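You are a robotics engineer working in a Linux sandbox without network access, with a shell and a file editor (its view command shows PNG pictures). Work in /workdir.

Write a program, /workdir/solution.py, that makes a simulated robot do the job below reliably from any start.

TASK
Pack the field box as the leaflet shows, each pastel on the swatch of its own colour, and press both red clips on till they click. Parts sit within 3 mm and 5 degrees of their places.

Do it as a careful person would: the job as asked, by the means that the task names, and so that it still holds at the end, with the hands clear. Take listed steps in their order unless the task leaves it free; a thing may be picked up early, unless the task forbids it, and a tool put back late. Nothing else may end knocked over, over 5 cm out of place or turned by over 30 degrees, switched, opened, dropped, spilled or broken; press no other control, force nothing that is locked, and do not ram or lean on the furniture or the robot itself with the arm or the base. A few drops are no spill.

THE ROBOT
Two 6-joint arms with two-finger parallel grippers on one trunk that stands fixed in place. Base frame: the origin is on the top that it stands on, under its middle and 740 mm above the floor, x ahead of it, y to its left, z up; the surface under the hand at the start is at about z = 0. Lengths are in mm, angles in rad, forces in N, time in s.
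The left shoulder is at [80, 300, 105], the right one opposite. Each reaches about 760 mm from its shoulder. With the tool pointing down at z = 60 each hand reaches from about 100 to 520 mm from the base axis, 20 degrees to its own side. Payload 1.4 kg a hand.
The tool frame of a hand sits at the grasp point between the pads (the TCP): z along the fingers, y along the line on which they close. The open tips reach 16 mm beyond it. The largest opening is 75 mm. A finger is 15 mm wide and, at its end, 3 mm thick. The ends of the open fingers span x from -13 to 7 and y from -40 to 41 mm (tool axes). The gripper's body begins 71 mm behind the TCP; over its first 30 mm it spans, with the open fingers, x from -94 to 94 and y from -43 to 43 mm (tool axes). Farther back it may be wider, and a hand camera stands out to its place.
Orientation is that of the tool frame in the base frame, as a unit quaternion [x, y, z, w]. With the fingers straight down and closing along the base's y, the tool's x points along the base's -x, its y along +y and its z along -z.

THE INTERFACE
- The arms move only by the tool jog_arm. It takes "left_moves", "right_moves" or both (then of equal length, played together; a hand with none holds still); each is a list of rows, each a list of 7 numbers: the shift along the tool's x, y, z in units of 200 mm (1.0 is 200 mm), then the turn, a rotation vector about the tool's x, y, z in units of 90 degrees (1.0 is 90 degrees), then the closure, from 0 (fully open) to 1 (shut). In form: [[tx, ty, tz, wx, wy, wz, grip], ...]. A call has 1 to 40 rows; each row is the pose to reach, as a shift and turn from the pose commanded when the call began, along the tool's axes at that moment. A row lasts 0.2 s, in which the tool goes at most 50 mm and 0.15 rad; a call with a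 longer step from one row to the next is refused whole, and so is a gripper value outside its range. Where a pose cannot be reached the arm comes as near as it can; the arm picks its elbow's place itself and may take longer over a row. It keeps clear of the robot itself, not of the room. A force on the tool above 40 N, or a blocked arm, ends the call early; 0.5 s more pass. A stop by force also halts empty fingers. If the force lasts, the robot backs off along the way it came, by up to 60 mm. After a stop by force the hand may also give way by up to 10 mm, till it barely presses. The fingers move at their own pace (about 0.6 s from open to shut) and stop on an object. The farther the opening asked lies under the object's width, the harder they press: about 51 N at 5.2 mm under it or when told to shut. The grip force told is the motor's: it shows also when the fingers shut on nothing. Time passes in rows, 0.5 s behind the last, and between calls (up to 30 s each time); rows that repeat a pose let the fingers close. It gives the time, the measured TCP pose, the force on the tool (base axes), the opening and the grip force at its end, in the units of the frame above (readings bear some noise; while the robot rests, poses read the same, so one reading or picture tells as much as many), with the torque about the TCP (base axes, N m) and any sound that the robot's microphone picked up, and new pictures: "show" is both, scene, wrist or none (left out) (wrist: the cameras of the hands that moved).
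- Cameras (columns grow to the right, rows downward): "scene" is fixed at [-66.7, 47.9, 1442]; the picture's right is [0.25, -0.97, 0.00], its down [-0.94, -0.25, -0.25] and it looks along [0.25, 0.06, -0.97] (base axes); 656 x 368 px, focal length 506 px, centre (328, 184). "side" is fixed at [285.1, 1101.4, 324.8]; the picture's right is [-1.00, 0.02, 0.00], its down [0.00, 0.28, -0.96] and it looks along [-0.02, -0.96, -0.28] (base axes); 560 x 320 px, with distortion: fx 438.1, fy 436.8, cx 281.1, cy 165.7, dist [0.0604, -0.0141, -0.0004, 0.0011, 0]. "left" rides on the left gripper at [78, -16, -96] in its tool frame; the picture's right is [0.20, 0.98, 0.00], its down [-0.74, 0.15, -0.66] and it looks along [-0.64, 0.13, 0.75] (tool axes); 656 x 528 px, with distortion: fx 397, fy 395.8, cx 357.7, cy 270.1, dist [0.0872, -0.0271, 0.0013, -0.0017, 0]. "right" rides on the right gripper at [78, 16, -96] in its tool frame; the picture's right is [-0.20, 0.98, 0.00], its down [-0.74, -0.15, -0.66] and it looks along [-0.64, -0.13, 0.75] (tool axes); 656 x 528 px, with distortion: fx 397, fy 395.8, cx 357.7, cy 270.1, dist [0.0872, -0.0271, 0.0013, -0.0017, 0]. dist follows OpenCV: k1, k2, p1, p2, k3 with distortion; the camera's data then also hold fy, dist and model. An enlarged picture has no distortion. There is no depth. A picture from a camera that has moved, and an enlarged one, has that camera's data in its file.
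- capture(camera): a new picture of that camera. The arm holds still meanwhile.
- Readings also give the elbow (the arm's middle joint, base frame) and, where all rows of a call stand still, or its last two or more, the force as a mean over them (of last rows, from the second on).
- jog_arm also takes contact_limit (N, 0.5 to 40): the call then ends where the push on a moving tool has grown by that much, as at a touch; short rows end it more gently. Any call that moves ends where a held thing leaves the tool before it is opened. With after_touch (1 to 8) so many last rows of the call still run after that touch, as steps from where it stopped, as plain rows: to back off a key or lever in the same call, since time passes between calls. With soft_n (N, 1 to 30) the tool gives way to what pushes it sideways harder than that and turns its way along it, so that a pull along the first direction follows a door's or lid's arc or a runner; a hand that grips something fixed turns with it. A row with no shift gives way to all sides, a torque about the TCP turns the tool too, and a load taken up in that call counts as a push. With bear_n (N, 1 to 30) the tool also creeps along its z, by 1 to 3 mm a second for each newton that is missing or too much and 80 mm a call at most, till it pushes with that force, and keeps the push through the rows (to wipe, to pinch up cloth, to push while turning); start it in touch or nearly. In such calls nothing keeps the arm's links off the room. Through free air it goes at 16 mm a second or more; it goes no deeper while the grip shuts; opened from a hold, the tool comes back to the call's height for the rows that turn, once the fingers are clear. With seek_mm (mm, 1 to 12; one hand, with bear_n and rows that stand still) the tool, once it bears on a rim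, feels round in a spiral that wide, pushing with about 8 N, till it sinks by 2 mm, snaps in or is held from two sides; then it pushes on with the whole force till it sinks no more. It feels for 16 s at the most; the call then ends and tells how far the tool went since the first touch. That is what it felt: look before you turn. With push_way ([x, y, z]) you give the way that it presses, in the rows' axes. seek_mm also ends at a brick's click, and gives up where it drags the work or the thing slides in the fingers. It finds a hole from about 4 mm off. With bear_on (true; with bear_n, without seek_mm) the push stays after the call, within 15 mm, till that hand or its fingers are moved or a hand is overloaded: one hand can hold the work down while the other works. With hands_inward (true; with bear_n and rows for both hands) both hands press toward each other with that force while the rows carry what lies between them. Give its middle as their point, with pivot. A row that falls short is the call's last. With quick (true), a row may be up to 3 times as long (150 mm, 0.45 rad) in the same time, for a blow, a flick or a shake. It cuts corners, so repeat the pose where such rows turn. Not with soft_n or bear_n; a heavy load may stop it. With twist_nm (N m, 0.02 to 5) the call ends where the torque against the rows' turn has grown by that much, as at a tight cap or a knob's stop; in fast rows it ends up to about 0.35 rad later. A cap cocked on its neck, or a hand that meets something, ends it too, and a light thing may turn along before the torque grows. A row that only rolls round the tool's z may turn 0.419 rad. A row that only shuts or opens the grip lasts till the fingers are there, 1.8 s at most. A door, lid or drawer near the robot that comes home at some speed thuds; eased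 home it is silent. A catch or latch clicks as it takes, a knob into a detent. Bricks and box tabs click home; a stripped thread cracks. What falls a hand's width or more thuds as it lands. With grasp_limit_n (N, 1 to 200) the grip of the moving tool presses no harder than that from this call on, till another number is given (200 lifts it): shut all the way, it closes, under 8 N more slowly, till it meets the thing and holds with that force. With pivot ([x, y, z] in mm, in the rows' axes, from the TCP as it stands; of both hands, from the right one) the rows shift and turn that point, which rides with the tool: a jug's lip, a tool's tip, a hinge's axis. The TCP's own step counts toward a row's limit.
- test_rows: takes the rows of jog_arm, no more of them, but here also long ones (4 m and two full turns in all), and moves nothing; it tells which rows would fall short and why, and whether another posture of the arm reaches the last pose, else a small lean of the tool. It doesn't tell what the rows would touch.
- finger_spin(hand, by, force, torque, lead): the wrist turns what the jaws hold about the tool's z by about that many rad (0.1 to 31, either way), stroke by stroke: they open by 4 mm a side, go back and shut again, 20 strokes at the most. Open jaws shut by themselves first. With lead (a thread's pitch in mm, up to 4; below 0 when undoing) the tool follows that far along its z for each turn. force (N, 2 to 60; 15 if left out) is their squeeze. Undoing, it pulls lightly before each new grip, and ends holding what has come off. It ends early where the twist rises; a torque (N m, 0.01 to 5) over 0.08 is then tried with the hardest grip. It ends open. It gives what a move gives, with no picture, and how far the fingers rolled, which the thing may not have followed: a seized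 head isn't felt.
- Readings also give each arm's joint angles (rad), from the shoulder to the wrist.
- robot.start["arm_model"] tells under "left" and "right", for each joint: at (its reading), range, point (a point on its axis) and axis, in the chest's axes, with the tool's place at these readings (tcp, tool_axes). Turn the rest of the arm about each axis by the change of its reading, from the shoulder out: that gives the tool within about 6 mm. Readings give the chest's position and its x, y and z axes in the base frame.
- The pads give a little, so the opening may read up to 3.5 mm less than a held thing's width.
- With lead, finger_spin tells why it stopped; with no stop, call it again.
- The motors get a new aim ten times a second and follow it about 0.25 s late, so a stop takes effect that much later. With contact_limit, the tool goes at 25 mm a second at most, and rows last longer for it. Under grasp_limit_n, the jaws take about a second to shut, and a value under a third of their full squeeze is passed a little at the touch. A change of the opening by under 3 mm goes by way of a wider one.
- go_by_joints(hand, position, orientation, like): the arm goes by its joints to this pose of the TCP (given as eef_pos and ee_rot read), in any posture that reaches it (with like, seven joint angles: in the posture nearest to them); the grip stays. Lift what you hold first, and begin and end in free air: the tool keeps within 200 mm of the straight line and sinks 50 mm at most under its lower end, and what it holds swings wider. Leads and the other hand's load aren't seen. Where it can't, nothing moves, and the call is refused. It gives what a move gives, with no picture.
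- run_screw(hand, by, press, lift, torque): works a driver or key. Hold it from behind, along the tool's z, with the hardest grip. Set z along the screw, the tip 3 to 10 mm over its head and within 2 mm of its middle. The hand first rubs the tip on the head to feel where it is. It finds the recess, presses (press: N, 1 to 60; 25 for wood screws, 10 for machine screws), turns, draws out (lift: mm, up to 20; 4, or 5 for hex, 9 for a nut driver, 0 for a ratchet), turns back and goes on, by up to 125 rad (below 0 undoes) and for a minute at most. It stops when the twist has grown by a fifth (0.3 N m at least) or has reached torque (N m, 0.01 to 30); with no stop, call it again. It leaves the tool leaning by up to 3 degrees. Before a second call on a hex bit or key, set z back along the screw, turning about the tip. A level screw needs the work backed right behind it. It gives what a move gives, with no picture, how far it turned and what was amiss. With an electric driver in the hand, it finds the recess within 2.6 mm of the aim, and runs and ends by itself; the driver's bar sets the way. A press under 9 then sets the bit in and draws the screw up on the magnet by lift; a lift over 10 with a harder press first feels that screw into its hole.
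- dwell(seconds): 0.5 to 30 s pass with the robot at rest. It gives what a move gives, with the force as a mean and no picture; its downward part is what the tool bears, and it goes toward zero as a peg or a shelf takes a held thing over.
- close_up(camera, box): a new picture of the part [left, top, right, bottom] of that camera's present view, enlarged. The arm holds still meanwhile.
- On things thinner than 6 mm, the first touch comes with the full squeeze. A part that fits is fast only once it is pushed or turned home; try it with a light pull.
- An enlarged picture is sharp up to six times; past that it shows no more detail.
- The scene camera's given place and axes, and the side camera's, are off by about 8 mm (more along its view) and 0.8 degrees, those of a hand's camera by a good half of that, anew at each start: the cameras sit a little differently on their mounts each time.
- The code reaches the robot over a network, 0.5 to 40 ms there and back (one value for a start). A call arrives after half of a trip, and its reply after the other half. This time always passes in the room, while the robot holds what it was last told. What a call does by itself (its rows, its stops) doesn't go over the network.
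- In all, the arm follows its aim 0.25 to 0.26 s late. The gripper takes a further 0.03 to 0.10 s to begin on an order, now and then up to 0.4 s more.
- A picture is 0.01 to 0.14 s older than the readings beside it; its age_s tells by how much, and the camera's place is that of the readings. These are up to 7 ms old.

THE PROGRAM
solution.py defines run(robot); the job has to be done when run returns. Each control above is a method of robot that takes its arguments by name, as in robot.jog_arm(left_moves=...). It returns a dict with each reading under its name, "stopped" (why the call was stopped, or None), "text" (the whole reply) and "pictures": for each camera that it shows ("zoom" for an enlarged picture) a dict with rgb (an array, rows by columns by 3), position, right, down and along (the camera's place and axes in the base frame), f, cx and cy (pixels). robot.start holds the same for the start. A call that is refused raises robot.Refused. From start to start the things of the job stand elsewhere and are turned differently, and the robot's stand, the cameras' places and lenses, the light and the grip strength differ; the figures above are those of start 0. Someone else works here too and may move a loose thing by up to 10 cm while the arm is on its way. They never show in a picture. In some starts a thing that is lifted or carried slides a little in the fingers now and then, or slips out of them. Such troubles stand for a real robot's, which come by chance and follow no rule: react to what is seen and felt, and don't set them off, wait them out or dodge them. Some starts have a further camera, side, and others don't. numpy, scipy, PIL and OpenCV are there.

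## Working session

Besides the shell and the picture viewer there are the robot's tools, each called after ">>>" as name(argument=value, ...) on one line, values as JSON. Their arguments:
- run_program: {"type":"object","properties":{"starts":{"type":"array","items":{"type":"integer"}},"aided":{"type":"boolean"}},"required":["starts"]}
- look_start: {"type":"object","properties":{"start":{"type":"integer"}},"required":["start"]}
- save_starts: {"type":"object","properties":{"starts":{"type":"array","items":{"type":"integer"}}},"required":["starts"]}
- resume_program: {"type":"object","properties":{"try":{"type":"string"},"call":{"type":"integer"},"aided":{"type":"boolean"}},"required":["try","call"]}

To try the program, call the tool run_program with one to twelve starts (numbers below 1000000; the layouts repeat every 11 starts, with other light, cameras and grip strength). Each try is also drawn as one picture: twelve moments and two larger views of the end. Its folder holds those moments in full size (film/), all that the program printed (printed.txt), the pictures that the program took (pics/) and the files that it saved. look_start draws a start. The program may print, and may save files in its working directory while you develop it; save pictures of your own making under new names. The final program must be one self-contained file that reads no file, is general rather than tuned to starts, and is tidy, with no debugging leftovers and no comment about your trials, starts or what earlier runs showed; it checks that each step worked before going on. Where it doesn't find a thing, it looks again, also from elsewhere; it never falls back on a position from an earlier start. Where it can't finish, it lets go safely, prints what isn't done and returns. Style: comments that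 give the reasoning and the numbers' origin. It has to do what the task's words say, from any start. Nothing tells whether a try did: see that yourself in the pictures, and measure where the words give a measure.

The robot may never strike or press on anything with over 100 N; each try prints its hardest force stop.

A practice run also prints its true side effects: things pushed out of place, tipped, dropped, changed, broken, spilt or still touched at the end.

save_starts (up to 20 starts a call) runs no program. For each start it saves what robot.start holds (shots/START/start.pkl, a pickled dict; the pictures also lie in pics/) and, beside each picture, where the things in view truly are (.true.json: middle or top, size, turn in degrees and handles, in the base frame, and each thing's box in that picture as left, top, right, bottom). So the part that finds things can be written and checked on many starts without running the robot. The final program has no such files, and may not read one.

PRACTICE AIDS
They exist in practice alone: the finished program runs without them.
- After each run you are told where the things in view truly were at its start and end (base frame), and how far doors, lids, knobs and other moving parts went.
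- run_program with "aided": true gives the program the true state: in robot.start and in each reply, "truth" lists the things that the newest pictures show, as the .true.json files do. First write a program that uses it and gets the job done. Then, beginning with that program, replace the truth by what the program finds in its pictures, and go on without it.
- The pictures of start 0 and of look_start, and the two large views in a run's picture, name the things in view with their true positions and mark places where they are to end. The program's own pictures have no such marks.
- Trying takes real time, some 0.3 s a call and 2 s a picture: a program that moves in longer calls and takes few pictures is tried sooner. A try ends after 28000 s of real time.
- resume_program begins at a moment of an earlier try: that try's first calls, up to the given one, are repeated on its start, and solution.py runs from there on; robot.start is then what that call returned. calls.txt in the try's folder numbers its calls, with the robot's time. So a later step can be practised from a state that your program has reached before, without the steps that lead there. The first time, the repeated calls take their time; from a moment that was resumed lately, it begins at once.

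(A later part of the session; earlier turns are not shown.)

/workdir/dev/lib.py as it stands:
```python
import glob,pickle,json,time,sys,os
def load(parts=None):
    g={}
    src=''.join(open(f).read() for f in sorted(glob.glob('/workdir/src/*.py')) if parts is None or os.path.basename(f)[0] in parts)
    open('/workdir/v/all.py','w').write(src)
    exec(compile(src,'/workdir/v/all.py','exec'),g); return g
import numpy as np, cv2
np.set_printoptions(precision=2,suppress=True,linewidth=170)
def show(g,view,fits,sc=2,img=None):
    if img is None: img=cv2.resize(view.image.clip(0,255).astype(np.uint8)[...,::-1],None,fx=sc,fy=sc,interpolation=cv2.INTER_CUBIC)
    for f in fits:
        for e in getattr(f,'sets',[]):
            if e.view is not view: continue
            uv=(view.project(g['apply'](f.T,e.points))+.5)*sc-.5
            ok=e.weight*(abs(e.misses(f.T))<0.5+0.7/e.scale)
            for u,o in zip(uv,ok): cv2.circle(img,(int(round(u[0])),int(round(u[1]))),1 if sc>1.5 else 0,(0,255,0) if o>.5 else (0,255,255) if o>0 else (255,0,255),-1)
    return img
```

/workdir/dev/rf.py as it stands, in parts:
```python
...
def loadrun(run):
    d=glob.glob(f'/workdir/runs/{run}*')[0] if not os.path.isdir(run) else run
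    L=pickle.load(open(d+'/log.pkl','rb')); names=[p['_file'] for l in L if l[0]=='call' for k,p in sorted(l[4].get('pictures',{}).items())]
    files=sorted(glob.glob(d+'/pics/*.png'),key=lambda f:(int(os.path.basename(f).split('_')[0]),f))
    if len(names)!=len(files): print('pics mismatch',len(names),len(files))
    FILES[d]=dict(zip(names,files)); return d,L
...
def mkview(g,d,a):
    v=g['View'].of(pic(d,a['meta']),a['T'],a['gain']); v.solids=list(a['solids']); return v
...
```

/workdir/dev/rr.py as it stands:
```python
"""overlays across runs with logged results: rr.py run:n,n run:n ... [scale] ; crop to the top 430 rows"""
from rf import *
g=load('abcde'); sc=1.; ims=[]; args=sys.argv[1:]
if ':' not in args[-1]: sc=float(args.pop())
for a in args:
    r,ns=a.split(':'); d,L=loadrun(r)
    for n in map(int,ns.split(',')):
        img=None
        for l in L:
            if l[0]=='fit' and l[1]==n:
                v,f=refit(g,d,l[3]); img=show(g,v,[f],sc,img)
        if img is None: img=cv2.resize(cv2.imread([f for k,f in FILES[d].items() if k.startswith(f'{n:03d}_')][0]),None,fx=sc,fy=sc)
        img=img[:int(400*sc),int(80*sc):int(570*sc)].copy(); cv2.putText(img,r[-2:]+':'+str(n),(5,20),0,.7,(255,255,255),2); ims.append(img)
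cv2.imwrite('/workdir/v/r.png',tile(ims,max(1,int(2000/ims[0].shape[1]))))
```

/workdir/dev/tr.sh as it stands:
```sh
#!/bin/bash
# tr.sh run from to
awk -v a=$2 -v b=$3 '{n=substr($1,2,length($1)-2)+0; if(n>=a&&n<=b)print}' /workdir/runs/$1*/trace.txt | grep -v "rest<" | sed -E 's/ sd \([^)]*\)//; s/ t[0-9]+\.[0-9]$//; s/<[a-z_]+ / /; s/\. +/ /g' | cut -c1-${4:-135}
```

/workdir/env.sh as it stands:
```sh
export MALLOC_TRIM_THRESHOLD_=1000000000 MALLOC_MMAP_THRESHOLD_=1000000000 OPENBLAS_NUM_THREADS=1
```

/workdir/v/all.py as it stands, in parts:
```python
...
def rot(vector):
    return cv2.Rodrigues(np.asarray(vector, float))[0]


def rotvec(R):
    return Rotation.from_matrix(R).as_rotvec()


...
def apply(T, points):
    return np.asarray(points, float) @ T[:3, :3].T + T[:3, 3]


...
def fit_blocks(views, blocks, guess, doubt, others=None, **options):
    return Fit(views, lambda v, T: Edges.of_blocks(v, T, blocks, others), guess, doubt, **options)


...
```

View /workdir/v/r.png

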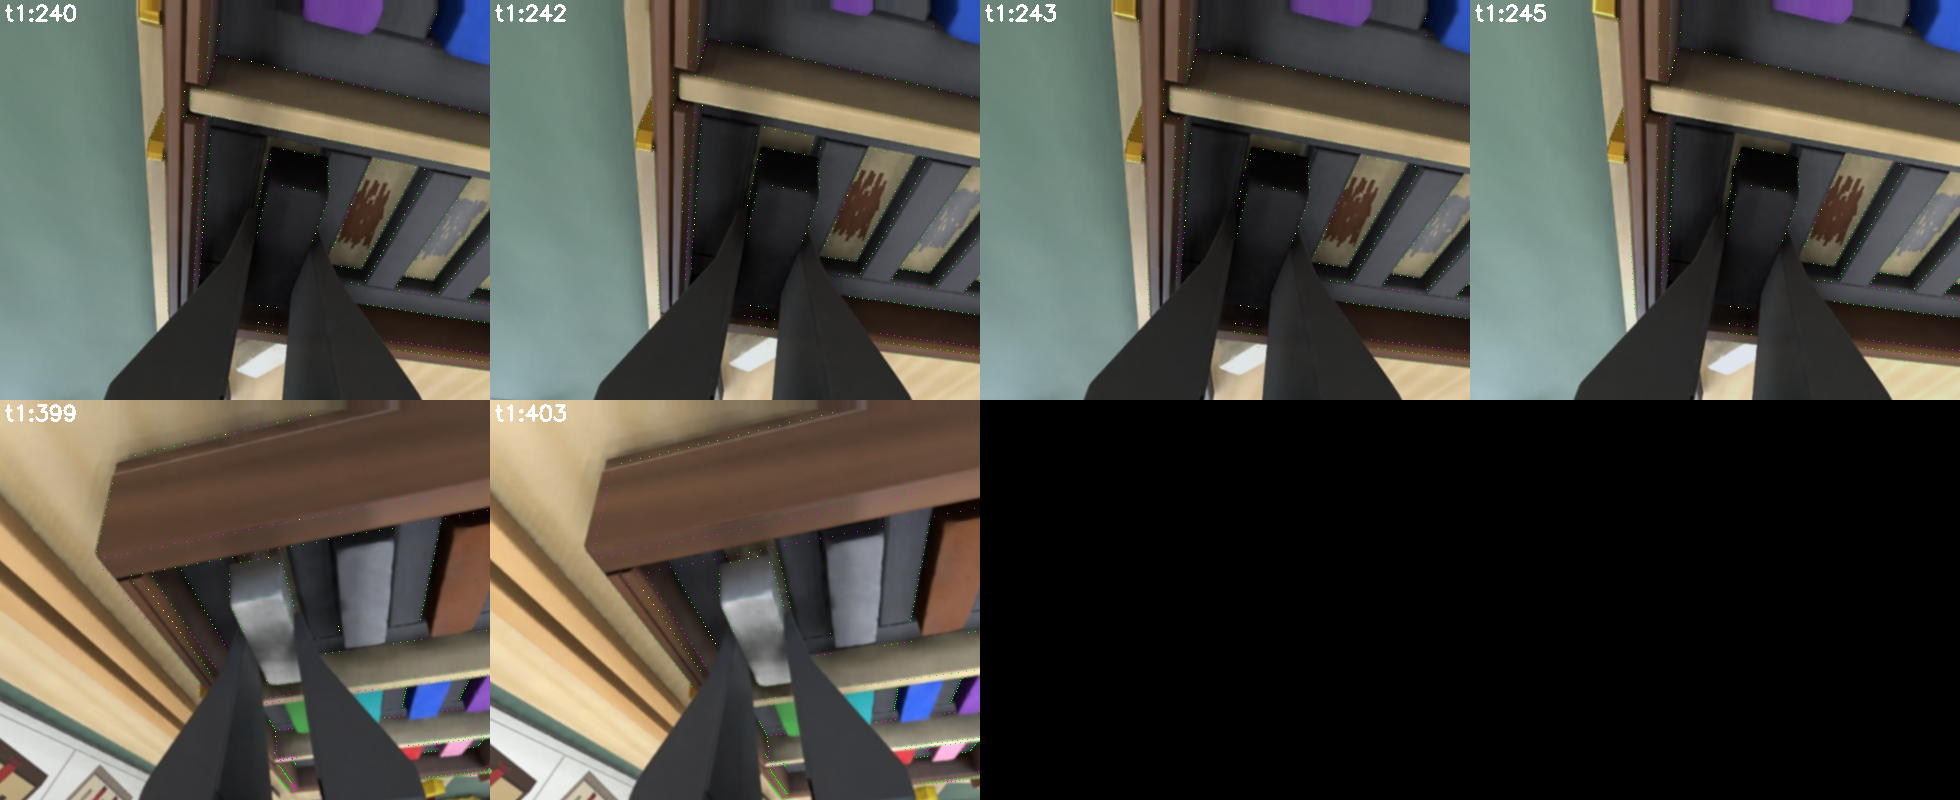

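```bash
cd /workdir; dev/tr.sh 016_start6 166 186 120; echo; dev/tr.sh 016_start8 100 110 120; echo;  dev/tr.sh 016_start1 392 406 120
```

```text
[166] l inspect n22 at [259 204 85.] err (0.7 -0.7 -0.8 | 0.1 -0.1 -0.0) F [-1 0 -1.] w75.1 t554
[166]   fit see_box sup 0.82 n1336 d (-0.6 -0.3 0.5 | 0.2 0.4 0.3)
[166]   fit inspect sup 0.92 n50 d (0.7 -0.2 -0.8 | 0.4 0.1 -0.1)
[166]   fit inspect sup 0.92 n50 d (0.8 0.1 -1.2 | 0.8 -0.1 -0.3)
[166] SEATED purple pastel 1.0
[166] PACK blue pastel
[166] CHOOSE blue pastel left at [ 300 -109 8.] side 180 pitch 0 cost 0.0 open 31 room 32.1
[167] l pick n26 at [ 300 -110 87.] err (0.6 -0.1 0.8 | -0.2 -0.2 0.2) F [ 3 -5 1.] w35.5 t561
[167]   fit sight sup 1.00 n74 d (3.0 -2.1 1.8 | -1.3 1.0 0.4)
[168] l pick n10 at [ 296 -110 48.] err (-0.6 0.9 -2.0 | 0.4 0.5 -0.2) F [-1 2 -0.] w32.4 t564
[168]   fit sight sup 0.99 n73 d (1.1 -0.7 0.2 | -0.7 0.3 -0.1)
[169] l pick n11 at [ 295 -113 35.] err (-0.4 -1.2 1.0 | -0.2 -0.3 -0.0) F [-0 1 -1.] w31.2 t567
[170] l grip n2 at [ 297 -112 35.] err (1.8 0.6 1.0 | 0.0 -0.1 0.3) F [ 2 -2 1.] w16.3 t569
[172] SETBACK the left arm was stopped: stopped in row 8 (left hand): the held thing left the tool; the commanded pose i
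[172] l insert n23 at [282 -34 94.] err (-9.6 -238.0 0.0 | 0.1 -1.1 -32.5) F [ 0 -0 -1.] w0.3 t571
[173] l grip n2 at [282 -34 94.] err (-0.1 0.0 -0.0 | 0.0 -0.0 -0.1) F [ 0 -1 -0.] w0.3 t572
[174] l grip n2 at [282 -34 94.] err (-0.1 0.0 -0.0 | 0.0 -0.0 -0.1) F [-1 -0 -1.] w25.3 t574
[175] l rise n2 at [282 -34 94.] err (-0.1 0.0 -0.0 | 0.0 -0.0 -0.1) F [0 0 0.] w25.3 t574
[182] survey box [308.7 205.3   8.2] -88.8 missing []
[182] PACK blue pastel
[182] CHOOSE blue pastel left at [277 -92 8.] side 0 pitch 0 cost 0.0 open 31 room 35.6
[184] l pick n49 at [277 -90 87.] err (-0.1 0.6 -0.2 | 0.1 0.1 -0.0) F [-0 0 -0.] w31.4 t606
[184]   fit sight sup 0.98 n64 d (2.8 -1.6 3.0 | -0.9 -0.7 -0.4)
[185] l pick n10 at [275 -92 52.] err (1.0 -0.4 1.4 | -0.1 -0.2 0.1) F [-1 0 0.] w31.4 t609
[185]   fit sight sup 0.94 n73 d (-0.4 -0.2 0.6 | -0.4 -0.2 0.0)
[186] l pick n11 at [274 -91 35.] err (-0.9 0.4 0.1 | 0.0 -0.0 -0.1) F [-1 1 0.] w31.4 t612

[100] l pick n48 at [416 -40 87.] err (-0.0 0.4 0.1 | -0.1 -0.1 0.1) F [-2 2 -1.] w31.3 t324
[100]   fit sight sup 1.00 n54 d (-1.9 -2.0 0.5 | 0.1 0.3 -0.0)
[101] l pick n10 at [413 -40 47.] err (-0.0 1.0 -1.1 | 0.0 0.3 0.1) F [ 3 -4 1.] w31.3 t326
[101]   fit sight sup 0.86 n75 d (-0.3 0.1 1.8 | 0.3 0.3 0.1)
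[102] l pick n11 at [412 -42 30.] err (-0.6 -0.3 -3.4 | 0.1 0.1 -0.0) F [ 0 -2 0.] w31.3 t329
[103] l grip n2 at [413 -42 37.] err (0.5 -1.2 3.7 | -0.2 -0.2 -0.1) F [ 4 -5 2.] w16.6 t331
[105] SETBACK the left arm was stopped: stopped in row 11 (left hand): the held thing left the tool; the commanded pose 
[105] l insert n30 at [347 98 110.] err (110.0 -201.8 14.2 | -1.0 -2.3 46.1) F [-1 -0 -0.] w0.0 t334
[106] l grip n2 at [347 98 110.] err (-0.1 0.6 1.2 | 0.1 0.1 -0.1) F [ 0 -0 -0.] w0.0 t335
[107] l grip n2 at [348 98 111.] err (0.9 -0.1 2.4 | -0.0 -0.1 -0.1) F [-0 0 -0.] w24.8 t336
[108] l rise n2 at [348 98 111.] err (0.9 -0.1 2.4 | -0.0 -0.1 -0.1) F [-0 -0 -1.] w24.8 t337

[392] r pick n11 at [263 -11 31.] err (0.3 0.7 0.4 | 0.3 0.0 0.0) F [0 0 0.] w31.4 t1371
[393] r grip n2 at [264 -12 31.] err (1.1 -0.2 0.2 | -0.1 0.1 -0.0) F [ 1 2 -0.] w17.9 t1372
[394] r insert n21 at [353 97 93.] err (0.3 -0.1 -0.9 | -0.2 -0.0 0.1) F [-0 1 -0.] w16.7 t1377
[394]   fit see_load sup 0.74 n37 d (0.5 -0.3 0.6 | -0.1 -0.1 -0.1)
[394]   fit see_load sup 0.74 n38 d (1.3 -0.4 1.1 | 0.0 -0.6 -0.3)
[394]   fit see_box sup 0.79 n817 d (-0.3 -2.1 1.0 | 0.0 0.8 0.2)
[395] r lower n11 at [351 97 53.] err (-0.1 -0.5 0.8 | -0.0 0.2 -0.2) F [-1 -2 -1.] w16.7 t1380
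[395]   fit see_load sup 0.90 n38 d (0.0 0.0 0.1 | -0.1 0.7 0.1)
[395]   fit see_box sup 0.68 n632 d (-2.5 -0.4 0.8 | 0.2 0.9 -0.1)
[396] r lower n9 at [351 101 53.] err (0.4 1.2 1.2 | 0.2 -0.4 0.3) F [-0 -2 0.] w16.7 t1383
[396]   fit see_load sup 0.91 n35 d (-0.2 -0.0 -0.1 | -0.1 0.2 0.0)
[396]   fit see_box sup 0.66 n622 d (0.8 0.4 1.0 | 0.2 0.9 0.1)
[397] r lower n9 at [350 99 51.] err (-0.3 -0.4 -1.3 | -0.0 0.1 -0.2) F [0 1 0.] w16.7 t1386
[397]   fit see_load sup 0.87 n36 d (-0.1 0.0 -0.0 | -0.1 0.3 0.0)
[397]   fit see_box sup 0.70 n615 d (-1.3 -0.5 0.4 | 0.3 0.8 -0.0)
[398] r lower n9 at [349 100 52.] err (-0.7 -0.7 0.3 | -0.1 0.1 0.1) F [ 0 -2 -1.] w16.7 t1389
[398]   fit see_load sup 0.89 n35 d (-0.1 -0.1 -0.0 | -0.1 0.1 0.1)
[398]   fit see_box sup 0.69 n620 d (0.9 -0.0 -0.1 | 0.3 0.8 0.0)
[399] r lower n11 at [351 101 48.] err (0.5 1.3 10.4 | 0.8 -0.5 0.2) F [-0 -2 2.] w16.7 t1392
[399]   fit see_load sup 0.92 n35 d (-0.2 0.1 -0.1 | 0.1 0.3 0.1)
[399]   fit see_box sup 0.69 n606 d (2.4 -0.1 0.3 | -0.1 0.7 0.0)
[399] MISSED white pastel 4.3 9.4
[400] r lower n9 at [350 97 50.] err (-0.1 -0.1 -1.3 | -0.0 0.1 0.1) F [-1 -1 -1.] w16.7 t1395
[400]   fit see_load sup 0.97 n37 d (0.4 -0.1 0.3 | 0.1 0.8 -0.0)
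[400]   fit see_box sup 0.70 n611 d (-3.0 -0.1 0.5 | 0.3 0.8 0.0)
[401] r lower n9 at [349 101 52.] err (-0.9 0.1 0.8 | 0.2 0.1 -0.1) F [-0 -0 -0.] w16.7 t1398
[401]   fit see_load sup 0.96 n35 d (-0.4 0.0 -0.1 | 0.0 0.1 -0.0)
[401]   fit see_box sup 0.70 n627 d (0.7 0.2 1.0 | 0.3 0.8 -0.0)
[402] r lower n9 at [352 100 50.] err (1.5 -0.2 -1.7 | -0.1 -0.3 0.1) F [1 1 1.] w16.7 t1400
[402]   fit see_load sup 0.95 n35 d (-0.2 0.2 -0.2 | 0.2 0.1 -0.0)
[402]   fit see_box sup 0.71 n618 d (-0.7 -0.6 0.5 | 0.3 0.8 0.2)
[403] r lower n23 at [351 102 49.] err (0.9 1.5 10.1 | 0.8 -0.6 -0.0) F [-0 -1 1.] w16.7 t1406
[403]   fit see_load sup 0.92 n35 d (-0.3 0.1 -0.2 | 0.2 0.1 -0.0)
[403]   fit see_box sup 0.72 n616 d (0.2 0.0 0.1 | 0.2 0.9 -0.1)
[403] MISSED white pastel 2.9 9.5
[404] r lower n9 at [350 100 55.] err (0.1 0.1 3.2 | 0.0 0.0 0.1) F [-1 -1 -1.] w16.7 t1409
[404]   fit see_load sup 0.91 n36 d (0.1 -0.1 0.0 | -0.1 0.2 -0.1)
[404]   fit see_box sup 0.68 n633 d (1.0 0.8 0.7 | 0.3 0.8 0.0)
[405] r lower n9 at [350 98 50.] err (-0.2 -0.9 -1.9 | -0.2 0.2 -0.0) F [ 0 0 -0.] w16.7 t1411
[405]   fit see_load sup 0.98 n35 d (-0.0 0.0 0.1 | 0.0 0.3 0.1)
[405]   fit see_box sup 0.73 n605 d (-0.4 -0.2 0.7 | 0.3 0.8 0.0)
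[406] r lower n23 at [351 102 48.] err (0.4 2.4 8.6 | 1.3 -0.7 -0.0) F [-1 -1 3.] w16.7 t1417
[406]   fit see_load sup 0.90 n36 d (-0.1 0.0 0.2 | 0.1 0.7 -0.1)
[406]   fit see_box sup 0.71 n609 d (2.7 0.5 -0.3 | -0.1 0.6 -0.1)
[406] MISSED white pastel 5.8 9.6
```

```bash
cd /workdir; grep "CHOOSE white\|CHOOSE yellow\|CHOOSE brown\|CHOOSE grey" runs/016_start1/trace.txt | cut -c1-110; grep -h "offsets\|res " runs/016_start1/trace.txt | tail -10 | cut -c1-150; cd dev; . ../env.sh; python3 rr.py 016_start1:398,399 2.0
```

```text
[135] CHOOSE yellow pastel left at [119.  50.   0.] side 0 pitch 0 cost 0.0 open 31 room 19.6
[262] CHOOSE brown pastel right at [577. -73.   0.] side 0 pitch -20 cost 8.8 open 36 room 24.2
[278] CHOOSE brown pastel right at [579. -71.   0.] side 0 pitch -20 cost 8.8 open 36 room 22.0
[294] CHOOSE brown pastel left at [340. -20.   8.] side 180 pitch 0 cost 0.0 open 31 room 40.0
[311] CHOOSE brown pastel left at [345. -17.   8.] side 0 pitch 0 cost 0.0 open 31 room 43.2
[327] CHOOSE brown pastel right at [345. -17.   8.] side 180 pitch -10 cost 0.7 open 31 room 37.6
[343] CHOOSE grey pastel left at [240. -82.   8.] side 0 pitch 0 cost 0.0 open 31 room 36.4
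[360] CHOOSE grey pastel right at [240. -82.   8.] side 180 pitch -10 cost 0.7 open 31 room 29.8
[375] CHOOSE grey pastel left at [240. -82.   8.] side 0 pitch 0 cost 0.0 open 31 room 36.4
[386] CHOOSE white pastel right at [268.  -6.   8.] side 180 pitch -20 cost 2.8 open 31 room 28.7
[410] CHOOSE white pastel right at [340. -20.   8.] side 180 pitch -20 cost 2.8 open 31 room 41.6
[424] CHOOSE white pastel left at [342. -16.   8.] side 0 pitch 0 cost 0.0 open 31 room 56.1
[440] CHOOSE white pastel right at [343. -16.   8.] side 180 pitch -20 cost 2.8 open 31 room 43.7
[460] CHOOSE white pastel right at [260.   0.   8.] side 0 pitch -20 cost 2.8 open 31 room 21.5
[482] CHOOSE white pastel right at [260.   0.   8.] side 0 pitch -20 cost 2.8 open 31 room 21.5
[497] CHOOSE white pastel right at [265.   4.   8.] side 0 pitch -20 cost 2.8 open 31 room 14.1
[520] CHOOSE white pastel left at [340. -20.   8.] side 180 pitch 0 cost 0.0 open 31 room 58.3
[530] CHOOSE white pastel left at [340. -20.   8.] side 180 pitch 0 cost 0.0 open 31 room 58.3
[538] CHOOSE white pastel left at [340. -20.   8.] side 180 pitch 0 cost 0.0 open 31 room 58.3
[554] CHOOSE yellow pastel left at [248. 558.   7.] side 180 pitch 0 cost 0.0 open 31 room 24.1
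[567] CHOOSE yellow pastel left at [248. 558.   7.] side 180 pitch 0 cost 0.0 open 31 room 23.9
[581] CHOOSE yellow pastel left at [248. 559.   7.] side 270 pitch 0 cost 5.0 open 70 room 8.8
[594] CHOOSE white pastel right at [341. -20.   8.] side 180 pitch -20 cost 2.8 open 31 room 41.2
[616] CHOOSE white pastel left at [260.   0.   8.] side 180 pitch 0 cost 0.0 open 31 room 24.3
[627] CHOOSE white pastel right at [260.   0.   8.] side 180 pitch -20 cost 2.8 open 31 room 23.4
[639] CHOOSE white pastel right at [260.   0.   8.] side 270 pitch -20 cost 7.8 open 70 room 30.0
[651] CHOOSE white pastel left at [260.   0.   8.] side 180 pitch 0 cost 0.0 open 31 room 24.4
[28] offsets [-1.6  0.  -0.3 -1.9  0.2 -1.7] [-1.7  1.4 -0.5  3.2 -1.4  0.8] box [303.7 194.3   8. ] [ -0.    0.  -91.3]
[28]     res l [-0.88  0.01  1.7   1.44  0.21  1.04] (-0.5 -0.0 1.0 | -0.3 0.1 0.0)
[28]     res l [ 0.18 -0.03  1.74  1.43 -0.21 -1.04] (-0.0 -0.7 -0.7 | -0.3 0.0 -0.1)
[28]     res l [ 0.26 -0.65  2.17  1.26 -0.2  -0.98] (-0.5 0.0 -0.0 | -0.1 -0.1 0.1)
[28]     res l [-1.04 -0.44  2.13  1.21  0.32 -0.67] (0.4 1.1 0.0 | -0.2 -0.5 -0.1)
[28]     res l [-0.36 -0.21  2.06  0.94 -0.03  0.44] (0.3 0.1 -0.0 | 0.3 -0.0 0.0)
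[28]     res r [ 1.06  0.23  1.47  1.09  0.02 -0.46] (0.9 0.6 -1.2 | 0.1 -0.0 -0.0)
[28]     res r [1.01 0.77 0.65 1.37 0.22 0.52] (0.4 0.1 -1.2 | -0.1 0.3 -0.0)
[28]     res r [ 1.37  0.51  1.16  1.16 -0.27  0.91] (-0.9 0.2 2.1 | 0.0 0.2 0.1)
[28]     res r [ 1.02 -0.1   1.84  1.05  0.2   1.  ] (-0.1 -1.2 -0.2 | -0.1 -0.0 -0.0)
```

View /workdir/v/r.png

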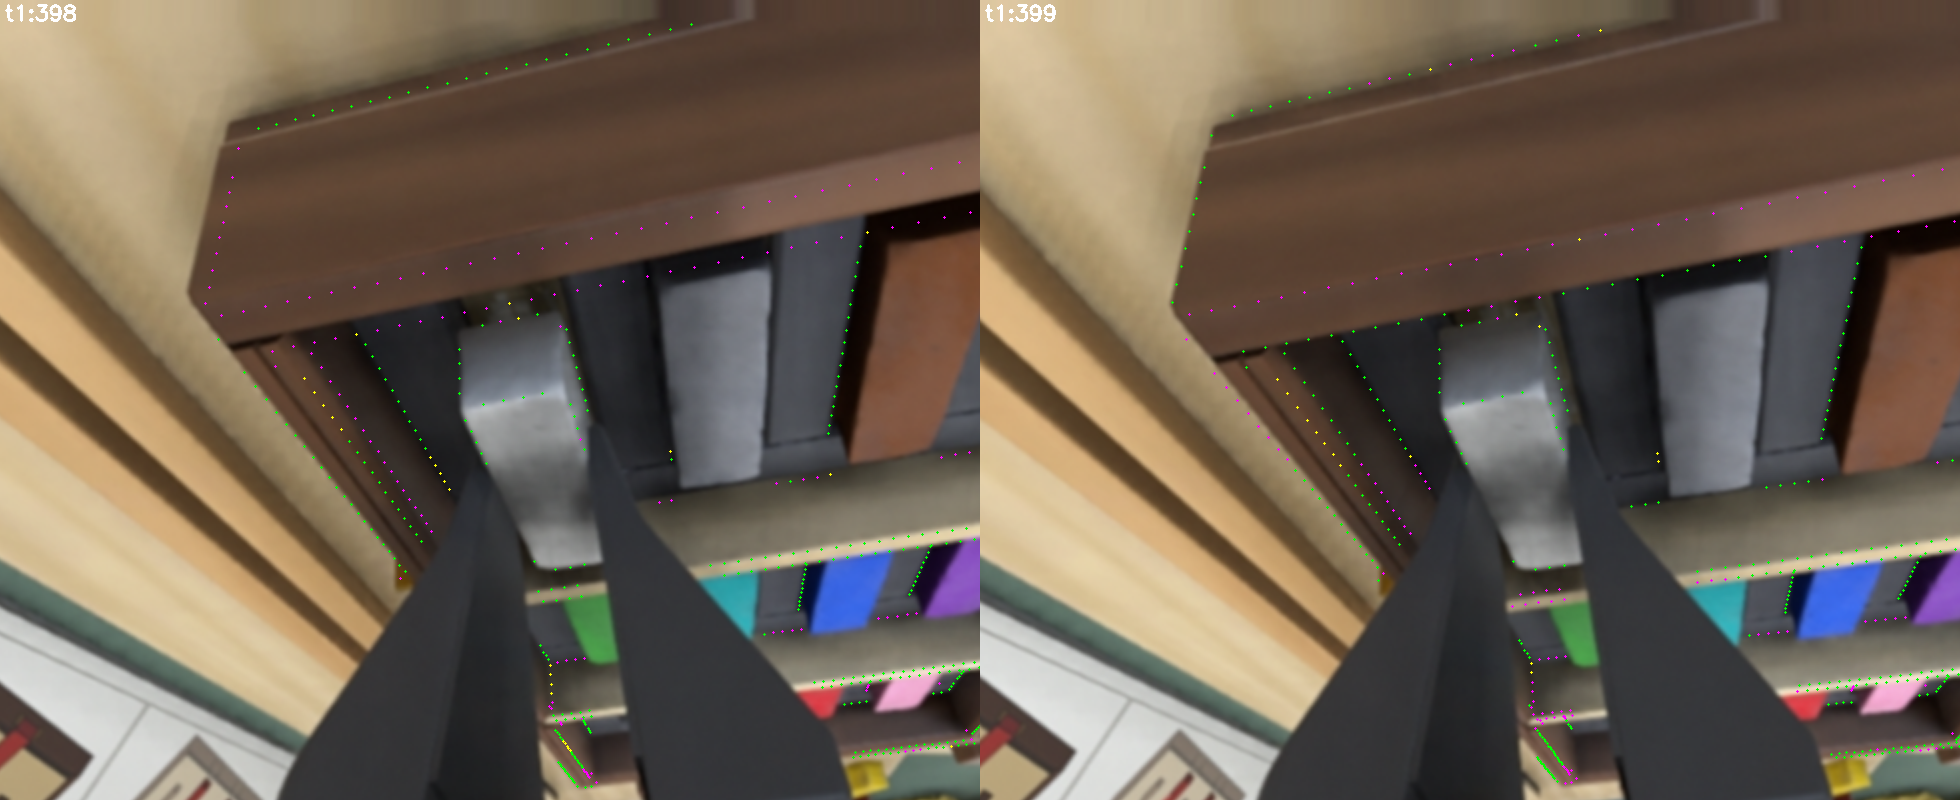

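```bash
cd /workdir/dev; . ../env.sh; cat rr.py; cat > t40.py <<'E'
from rf import *
g=load(); globals().update({k:v for k,v in g.items() if k[0]!='_'})
d,L=loadrun(sys.argv[1]); a0,a1=map(int,sys.argv[2:4]); seat=np.array(eval(sys.argv[4]))
for l in L:
    if l[0]=='fit' and a0<=l[1]<=a1 and l[2].startswith('see_box'):
        a=l[3]; v=mkview(g,d,a); o=[]
        for lv,reach in ((.2,4),(1,4),(1,7)):
            db=a['doubt'].copy(); db[3:5]=np.radians(lv); db[2]=3
            f=fit_blocks([v],a['blocks'],a['guess'],db,a['others'],reach=reach)
            o.append('%.2f %s %s'%(f.support,apply(f.T,seat).round(1),np.degrees(rotvec(f.T[:3,:3]@rot([0,0,np.pi/2]))).round(1)))
        print(l[1],' | '.join(o))
E
python3 t40.py 016_start1 394 406 "[92,49.5,20]"
```

```text
"""overlays across runs with logged results: rr.py run:n,n run:n ... [scale] ; crop to the top 430 rows"""
from rf import *
g=load('abcde'); sc=1.; ims=[]; args=sys.argv[1:]
if ':' not in args[-1]: sc=float(args.pop())
for a in args:
    r,ns=a.split(':'); d,L=loadrun(r)
    for n in map(int,ns.split(',')):
        img=None
        for l in L:
            if l[0]=='fit' and l[1]==n:
                v,f=refit(g,d,l[3]); img=show(g,v,[f],sc,img)
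        if img is None: img=cv2.resize(cv2.imread([f for k,f in FILES[d].items() if k.startswith(f'{n:03d}_')][0]),None,fx=sc,fy=sc)
        img=img[:int(400*sc),int(80*sc):int(570*sc)].copy(); cv2.putText(img,r[-2:]+':'+str(n),(5,20),0,.7,(255,255,255),2); ims.append(img)
cv2.imwrite('/workdir/v/r.png',tile(ims,max(1,int(2000/ims[0].shape[1]))))
394 0.79 [350.4 100.9  25.4] [ 0.2  0.6 -1.1] | 0.79 [350.3 101.   25.3] [ 0.3  0.5 -1.2] | 0.78 [350.3 101.   25.3] [ 0.3  0.5 -1.1]
395 0.68 [349.9 103.4  25.2] [ 0.3  0.4 -1.2] | 0.71 [349.8 104.   25. ] [ 0.4  0.2 -1.2] | 0.70 [349.9 101.9  25.3] [ 0.3  0.5 -1.2]
396 0.67 [350.3 102.5  25.5] [ 0.3  0.4 -1.2] | 0.68 [350.2 103.2  25.4] [ 0.4  0.2 -1.2] | 0.68 [350.3 101.7  25.4] [ 0.3  0.5 -1.2]
397 0.70 [349.8 103.8  24.9] [ 0.3  0.3 -1.2] | 0.70 [349.8 104.1  24.8] [ 0.4  0.2 -1.2] | 0.69 [349.9 101.7  25.1] [ 0.3  0.5 -1.2]
398 0.69 [349.8 102.9  24.6] [ 0.2  0.4 -1.2] | 0.68 [349.8 103.1  24.5] [ 0.3  0.2 -1.2] | 0.68 [349.9 100.9  24.8] [ 0.2  0.5 -1.2]
399 0.69 [349.9 100.6  24.8] [ 0.1  0.8 -1.2] | 0.71 [349.8 100.8  24.6] [ 0.2  0.6 -1.2] | 0.69 [349.8 101.1  24.6] [ 0.2  0.6 -1.2]
400 0.69 [349.8 103.6  25. ] [ 0.3  0.4 -1.1] | 0.70 [349.7 103.8  24.9] [ 0.4  0.2 -1.1] | 0.69 [349.9 101.4  25.2] [ 0.2  0.5 -1.2]
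401 0.70 [350.  102.9  25.5] [ 0.3  0.3 -1.1] | 0.71 [349.9 103.2  25.4] [ 0.4  0.2 -1.1] | 0.67 [350.  101.1  25.6] [ 0.3  0.5 -1.2]
402 0.71 [349.7 103.8  25.1] [ 0.2  0.4 -1. ] | 0.71 [349.6 104.   25. ] [ 0.4  0.2 -1. ] | 0.71 [349.8 101.4  25.2] [ 0.2  0.6 -1.1]
403 0.72 [349.5 103.5  24.6] [ 0.3  0.4 -1.1] | 0.71 [349.4 103.7  24.5] [ 0.4  0.3 -1.1] | 0.70 [349.6 101.3  24.7] [ 0.2  0.6 -1.2]
404 0.68 [350.3 102.4  25.2] [ 0.3  0.3 -1.1] | 0.70 [350.2 102.7  25.1] [ 0.4  0.2 -1.1] | 0.68 [350.3 100.8  25.2] [ 0.3  0.5 -1.2]
405 0.72 [350.1 102.9  25.3] [ 0.3  0.3 -1.1] | 0.72 [350.  103.1  25.2] [ 0.4  0.1 -1.1] | 0.71 [350.2 100.8  25.5] [ 0.2  0.5 -1.2]
406 0.71 [350.5 100.3  24.2] [ 0.1  0.7 -1.2] | 0.72 [350.4 100.5  24.1] [ 0.2  0.6 -1.3] | 0.71 [350.4 100.7  24.1] [ 0.2  0.6 -1.3]
```

```bash
cd /workdir; for r in 1 2 3 5 6 8; do echo "== $r"; awk '/CHOOSE/ {s=$0; sub(/.*CHOOSE /,"",s); sub(/ at \[.*\] side/,"",s); sub(/ cost.*/,"",s); sub(/ pastel/,"",s); c=s; o=""} /MISSED|LOWER/ { if (o=="") {printf "%s%s %s:", (n++?"; ":""), $1, c; o=1}; printf " %s", ($2=="LOWER"?"ok":"X")}' runs/016_start$r/trace.txt | sed 's/ pitch / p/g; s/ left / L/g; s/ right / R/g'; echo; done
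```

```text
== 1
[45] divider 1 L180 p0: ok; [55] divider 2 L0 p0: ok; [66] pink L0 p-20: ok; [77] red L0 p0: ok; [132] orange L0 p-10: ok; [166] purple L0 p0: ok; [192] blue L0 p0: ok; [218] teal L0 p0: ok; [229] green L0 p0: ok; [243] black L0 p0: X X X; [259] black L0 p0: ok; [290] brown R0 p-20: X; [336] brown R180 p-10: X ok; [383] grey L0 p0: ok; [399] white R180 p-20: X X X; [449] white R180 p-20: X X X; [470] white R0 p-20: X X X; [509] white R0 p-20: X X X; [604] white R180 p-20: X X X
== 2
[107] divider 1 L0 p0: ok; [117] divider 2 L0 p0: ok; [129] pink L0 p0: X ok; [166] red R0 p-20: X X X; [187] red L0 p0: ok; [200] orange R180 p-10: X X X; [236] orange L0 p0: ok; [249] yellow L90 p0: ok; [299] purple R0 p0: ok; [315] blue L0 p-20: X X X; [367] blue L180 p10: ok; [381] teal R0 p0: ok; [394] green L0 p0: ok; [526] brown L0 p-10: X X X; [543] brown L0 p0: ok; [556] grey R180 p0: ok; [587] white L0 p0: ok; [601] black R0 p0: ok; [614] cover 1 L90 p0: ok; [642] cover 2 L90 p0: ok; [663] cover 2 L90 p0: X; [692] cover 3 L90 p0: ok; [704] cover 2 L90 p0: ok; [720] clip 1 R90 p0: X X X; [810] clip 1 R90 p0: X X X; [833] clip 1 R90 p0: X X X; [856] clip 1 R90 p0: X X X; [878] clip 1 R90 p0: X X X; [910] clip 2 L90 p-10: X X X; [938] clip 2 L90 p0: ok; [954] clip 1 R90 p0: X X X
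== 3
[46] divider 1 L0 p0: ok; [56] divider 2 L0 p0: ok; [125] pink L180 p0: ok; [152] red L0 p10: ok; [178] orange L0 p0: X X X; [198] orange L180 p0: ok; [209] yellow L0 p0: ok; [223] purple L180 p10: ok; [235] blue L180 p-10: ok; [261] teal L180 p20: ok; [305] green L270 p0: ok; [318] black L0 p0: X X X; [340] black L0 p0: ok; [352] brown R180 p-10: ok; [367] grey R180 p-20: ok; [382] white L0 p-10: X ok; [399] cover 1 L90 p0: ok; [413] cover 2 L90 p0: ok; [425] cover 3 L90 p0: ok
== 5
[46] divider 1 L0 p0: ok; [56] divider 2 L0 p0: ok; [82] pink L0 p10: ok; [94] red L0 p-10: ok; [107] orange L0 p-20: ok; [200] purple R180 p-20: ok; [230] blue L0 p0: X X X; [261] blue L180 p0: ok; [271] teal L0 p0: ok; [324] black L0 p10: ok; [383] grey L180 p10: ok; [411] white R0 p-20: X X X; [523] yellow L180 p20: ok; [685] white R180 p-20: X ok
== 6
[43] divider 1 L180 p0: ok; [54] divider 2 L0 p0: ok; [76] pink L0 p0: ok; [98] red L0 p0: ok; [110] orange L0 p-20: ok; [121] yellow L0 p0: ok; [163] purple L0 p0: ok; [207] blue L180 p0: ok; [278] teal L270 p0: X X X; [314] green L0 p0: ok; [325] black L0 p0: ok; [372] brown L0 p-20: ok; [383] grey L180 p0: ok; [444] white L180 p-10: ok; [456] teal L270 p0: X X X; [479] teal L270 p0: ok; [490] cover 1 L90 p0: ok; [501] cover 2 L270 p0: ok; [512] cover 3 L90 p0: ok; [728] clip 1 L90 p0: X X X; [747] clip 1 L90 p0: ok
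== 8
[49] divider 1 L180 p0: X ok; [64] divider 2 L0 p0: ok; [127] pink L0 p0: ok; [155] red L180 p0: ok; [233] orange L270 p0: X ok; [406] blue L0 p-10: ok; [417] teal L0 p0: ok; [430] green L0 p0: ok; [441] black L0 p10: ok; [576] grey L0 p0: ok; [590] white R0 p-20: ok; [613] white L180 p0: ok; [638] yellow L180 p0: X X ok
```

```bash
cd /workdir; f() { dev/tr.sh $1 $2 $3 112 | grep -v "lower n9\|lower n1[01] .* F .* w.* t.*zzz" | sed 's/  fit see_//; s/ sup / /'; echo; }; f 016_start3 171 178; f 016_start3 312 318; f 016_start5 224 230;  f 016_start2 309 315; f 016_start2 520 526
```

```text
[172] l pick n47 at [171 16 89.] err (-1.3 0.5 1.0 | -0.1 0.2 -0.1) F [ 0 -0 -0.] w31.0 t568
[172]   fit sight 0.99 n75 d (1.5 -0.1 2.4 | -3.1 0.6 0.3)
[173] l pick n10 at [172 14 44.] err (-1.2 -0.6 0.0 | 0.1 0.1 -0.1) F [-1 -0 -0.] w31.0 t570
[173]   fit sight 0.96 n74 d (-1.6 -1.5 0.9 | -1.1 0.4 -0.1)
[174] l pick n11 at [173 15 29.] err (1.6 -0.5 0.0 | -0.1 -0.2 0.1) F [-0 1 0.] w31.0 t573
[175] l grip n2 at [173 16 29.] err (1.4 0.7 0.2 | 0.1 0.0 0.0) F [-2 2 0.] w16.6 t574
[176] l insert n22 at [301 302 93.] err (-1.7 0.2 -1.1 | -0.2 0.3 0.0) F [ 0 0 -0.] w16.2 t580
[176] load 0.79 n38 d (-0.8 -0.3 0.0 | -0.2 0.8 0.3)
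[176] box 0.80 n980 d (-1.3 -0.8 1.1 | 0.4 -0.2 -0.1)
[177] l lower n11 at [303 303 57.] err (0.8 0.7 1.3 | 0.2 -0.1 0.1) F [ 0 -0 -0.] w16.2 t583
[177] load 0.98 n37 d (-0.2 0.0 0.2 | -0.1 -0.6 0.1)
[177] box 0.77 n865 d (0.2 0.1 0.9 | 0.4 -0.2 0.0)
[178] l lower n11 at [302 302 50.] err (-0.1 0.6 7.5 | 0.4 -0.6 -0.1) F [-0 -0 4.] w16.2 t586
[178] load 0.88 n39 d (-0.9 -0.2 1.0 | 0.0 -1.5 0.3)
[178] box 0.75 n786 d (-0.2 0.5 1.0 | 0.4 -0.3 0.1)
[178] MISSED orange pastel 1.6 7.7

[312] l pick n11 at [180 -84 29.] err (-0.4 -0.0 -0.4 | -0.1 0.1 -0.2) F [-1 0 0.] w31.6 t1020
[313] l grip n2 at [180 -84 29.] err (-0.5 0.2 -0.1 | -0.1 0.1 -0.1) F [0 0 0.] w17.5 t1021
[315] l insert n22 at [241 116 93.] err (-0.0 0.2 -1.1 | 0.1 -0.0 0.2) F [ 0 -0 -0.] w16.1 t1028
[315] load 0.38 n35 d (-0.4 0.3 -0.3 | -0.3 1.7 -0.5)
[315] load 0.58 n37 d (-3.9 -0.0 4.8 | -0.2 9.1 0.1)
[315] box 0.74 n645 d (0.8 1.5 1.6 | 0.4 -0.4 -0.3)
[316] l lower n11 at [241 116 56.] err (-0.7 0.8 1.7 | 0.0 0.1 -0.1) F [ 0 0 -1.] w16.4 t1031
[316] load 0.63 n36 d (-0.7 -0.1 0.5 | -0.2 0.4 0.0)
[316] load 0.63 n36 d (-1.2 -0.1 1.1 | -0.2 0.6 0.1)
[316] box 0.71 n518 d (0.7 0.2 0.8 | 0.5 -0.7 -0.2)
[317] load 0.83 n36 d (-0.3 -0.1 0.5 | -0.1 -0.0 0.2)
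[317] box 0.72 n514 d (0.4 0.3 0.8 | 0.6 -0.7 -0.1)
[318] l lower n11 at [241 115 46.] err (-0.8 1.5 6.6 | 0.1 -0.3 0.3) F [-0 0 7.] w16.4 t1036
[318] load 0.67 n37 d (0.0 0.0 0.1 | -0.0 -0.0 0.0)
[318] load 0.55 n39 d (-1.7 0.0 -1.3 | -0.1 3.8 0.1)
[318] box 0.74 n487 d (-0.4 -0.5 -0.1 | 0.5 -0.6 -0.1)
[318] MISSED black pastel 1.0 6.2

[224] l pick n10 at [201 -14 62.] err (0.4 -1.1 13.6 | -0.2 -0.1 -0.1) F [-0 0 -0.] w31.0 t742
[224]   fit sight 0.90 n75 d (-0.4 -0.8 1.4 | -0.1 0.3 0.1)
[225] l pick n11 at [200 -13 46.] err (-0.2 0.4 11.4 | 0.2 0.0 -0.1) F [-1 0 0.] w31.0 t745
[226] l grip n2 at [201 -12 42.] err (0.4 0.7 8.2 | 0.7 0.3 0.0) F [-0 1 0.] w16.5 t746
[228] l insert n27 at [283 203 103.] err (-1.8 -1.8 8.5 | 0.0 1.1 -0.1) F [ 0 0 -0.] w15.9 t753
[228] load 0.69 n39 d (-1.7 -0.8 -3.2 | 0.6 -1.2 1.2)
[228] load 0.70 n39 d (-0.7 -0.6 -6.5 | 0.0 0.1 0.9)
[228] box 0.78 n992 d (0.4 -1.1 -0.3 | -0.2 -0.7 0.0)
[229] l lower n11 at [284 203 71.] err (-1.5 0.5 11.5 | 0.2 0.5 0.1) F [-0 1 0.] w15.9 t756
[229] load 0.79 n39 d (-0.1 -0.0 -0.2 | 0.2 0.3 0.2)
[229] box 0.72 n868 d (-0.0 0.1 0.0 | -0.1 -0.7 -0.0)
[230] l lower n11 at [284 203 59.] err (-1.3 0.7 12.7 | 0.6 0.3 -0.1) F [0 0 1.] w15.9 t759
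[230] load 0.87 n38 d (0.3 0.0 -0.5 | -0.2 -0.3 0.4)
[230] box 0.72 n788 d (0.5 0.6 -0.2 | 0.1 -0.7 0.0)
[230] MISSED blue pastel 2.5 11.2

[309] l pick n11 at [494 38 23.] err (-0.8 -0.4 -1.3 | -0.1 0.2 -0.1) F [-1 -1 0.] w31.6 t948
[310] l grip n2 at [496 40 23.] err (0.6 1.6 -0.6 | 0.3 -0.1 0.2) F [-5 2 0.] w16.5 t950
[312] l insert n28 at [231 114 91.] err (-0.7 1.4 -2.4 | 0.3 0.3 -0.1) F [ 0 0 -0.] w16.4 t956
[312] load 0.84 n37 d (1.2 -0.3 0.1 | 0.5 -0.6 0.5)
[312] box 0.82 n886 d (-0.4 0.1 -0.4 | 0.3 -1.0 -0.2)
[313] l lower n11 at [232 114 49.] err (0.4 0.6 -0.2 | 0.1 -0.1 0.3) F [ 0 -0 -1.] w16.4 t960
[313] load 0.95 n37 d (0.0 -0.0 -0.0 | 0.1 -0.1 -0.0)
[313] box 0.82 n755 d (-0.5 -1.1 -0.4 | 0.2 -0.9 0.4)
[314] load 0.91 n38 d (0.1 0.1 -0.0 | 0.1 -0.0 0.0)
[314] box 0.83 n754 d (0.3 0.6 0.1 | 0.2 -0.9 -0.1)
[315] l lower n11 at [233 113 45.] err (1.6 -0.7 8.5 | -0.3 -0.6 0.0) F [-1 1 4.] w16.4 t966
[315] load 0.89 n37 d (0.4 0.0 0.1 | 0.3 -1.0 0.1)
[315] box 0.83 n739 d (-0.6 -0.2 -0.4 | 0.3 -0.9 0.1)
[315] MISSED blue pastel 2.0 8.5

[520] l pick n11 at [280 -93 27.] err (-1.5 0.8 -0.6 | 0.2 -0.0 -0.0) F [ 0 1 -0.] w30.9 t1548
[521] l grip n2 at [281 -94 29.] err (0.2 -0.3 0.7 | -0.1 -0.2 0.1) F [ 1 -3 2.] w16.8 t1549
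[523] l insert n27 at [142 125 93.] err (0.3 0.6 -1.4 | 0.2 0.1 -0.1) F [ 1 -1 0.] w16.2 t1556
[523] load 0.83 n39 d (-0.1 -0.3 -1.0 | 0.3 -0.5 0.7)
[523] box 0.83 n1034 d (1.3 -0.0 0.6 | 0.2 -1.0 -0.1)
[524] l lower n11 at [142 126 51.] err (0.4 0.8 -0.3 | 0.1 -0.0 0.0) F [-0 -1 -1.] w16.2 t1559
[524] load 0.54 n39 d (-0.6 -0.6 0.7 | 0.1 0.1 0.7)
[524] load 0.67 n39 d (-1.9 -0.7 2.0 | 0.1 0.9 0.8)
[524] box 0.81 n875 d (-0.0 -0.7 0.5 | 0.1 -1.0 0.1)
[525] load 0.76 n39 d (-0.4 -0.2 0.4 | -0.4 0.3 0.1)
[525] box 0.80 n878 d (-0.4 0.5 1.2 | 0.2 -0.9 0.1)
[526] l lower n11 at [143 126 44.] err (-0.7 0.2 7.7 | 0.1 -0.2 -0.3) F [-0 1 8.] w16.2 t1565
[526] load 0.69 n41 d (-2.0 -0.4 0.3 | -0.1 -0.8 0.5)
[526] load 0.78 n42 d (-3.3 -0.5 3.9 | 0.0 -3.4 0.6)
[526] box 0.80 n823 d (0.0 -0.7 0.6 | 0.1 -0.8 -0.0)
[526] MISSED brown pastel 2.7 7.7
```

```bash
cd /workdir/dev; . ../env.sh; python3 rr.py 016_start3:178,318 016_start5:230,411 016_start2:166,200,315,526 1.0
```

```text
(no output)
```

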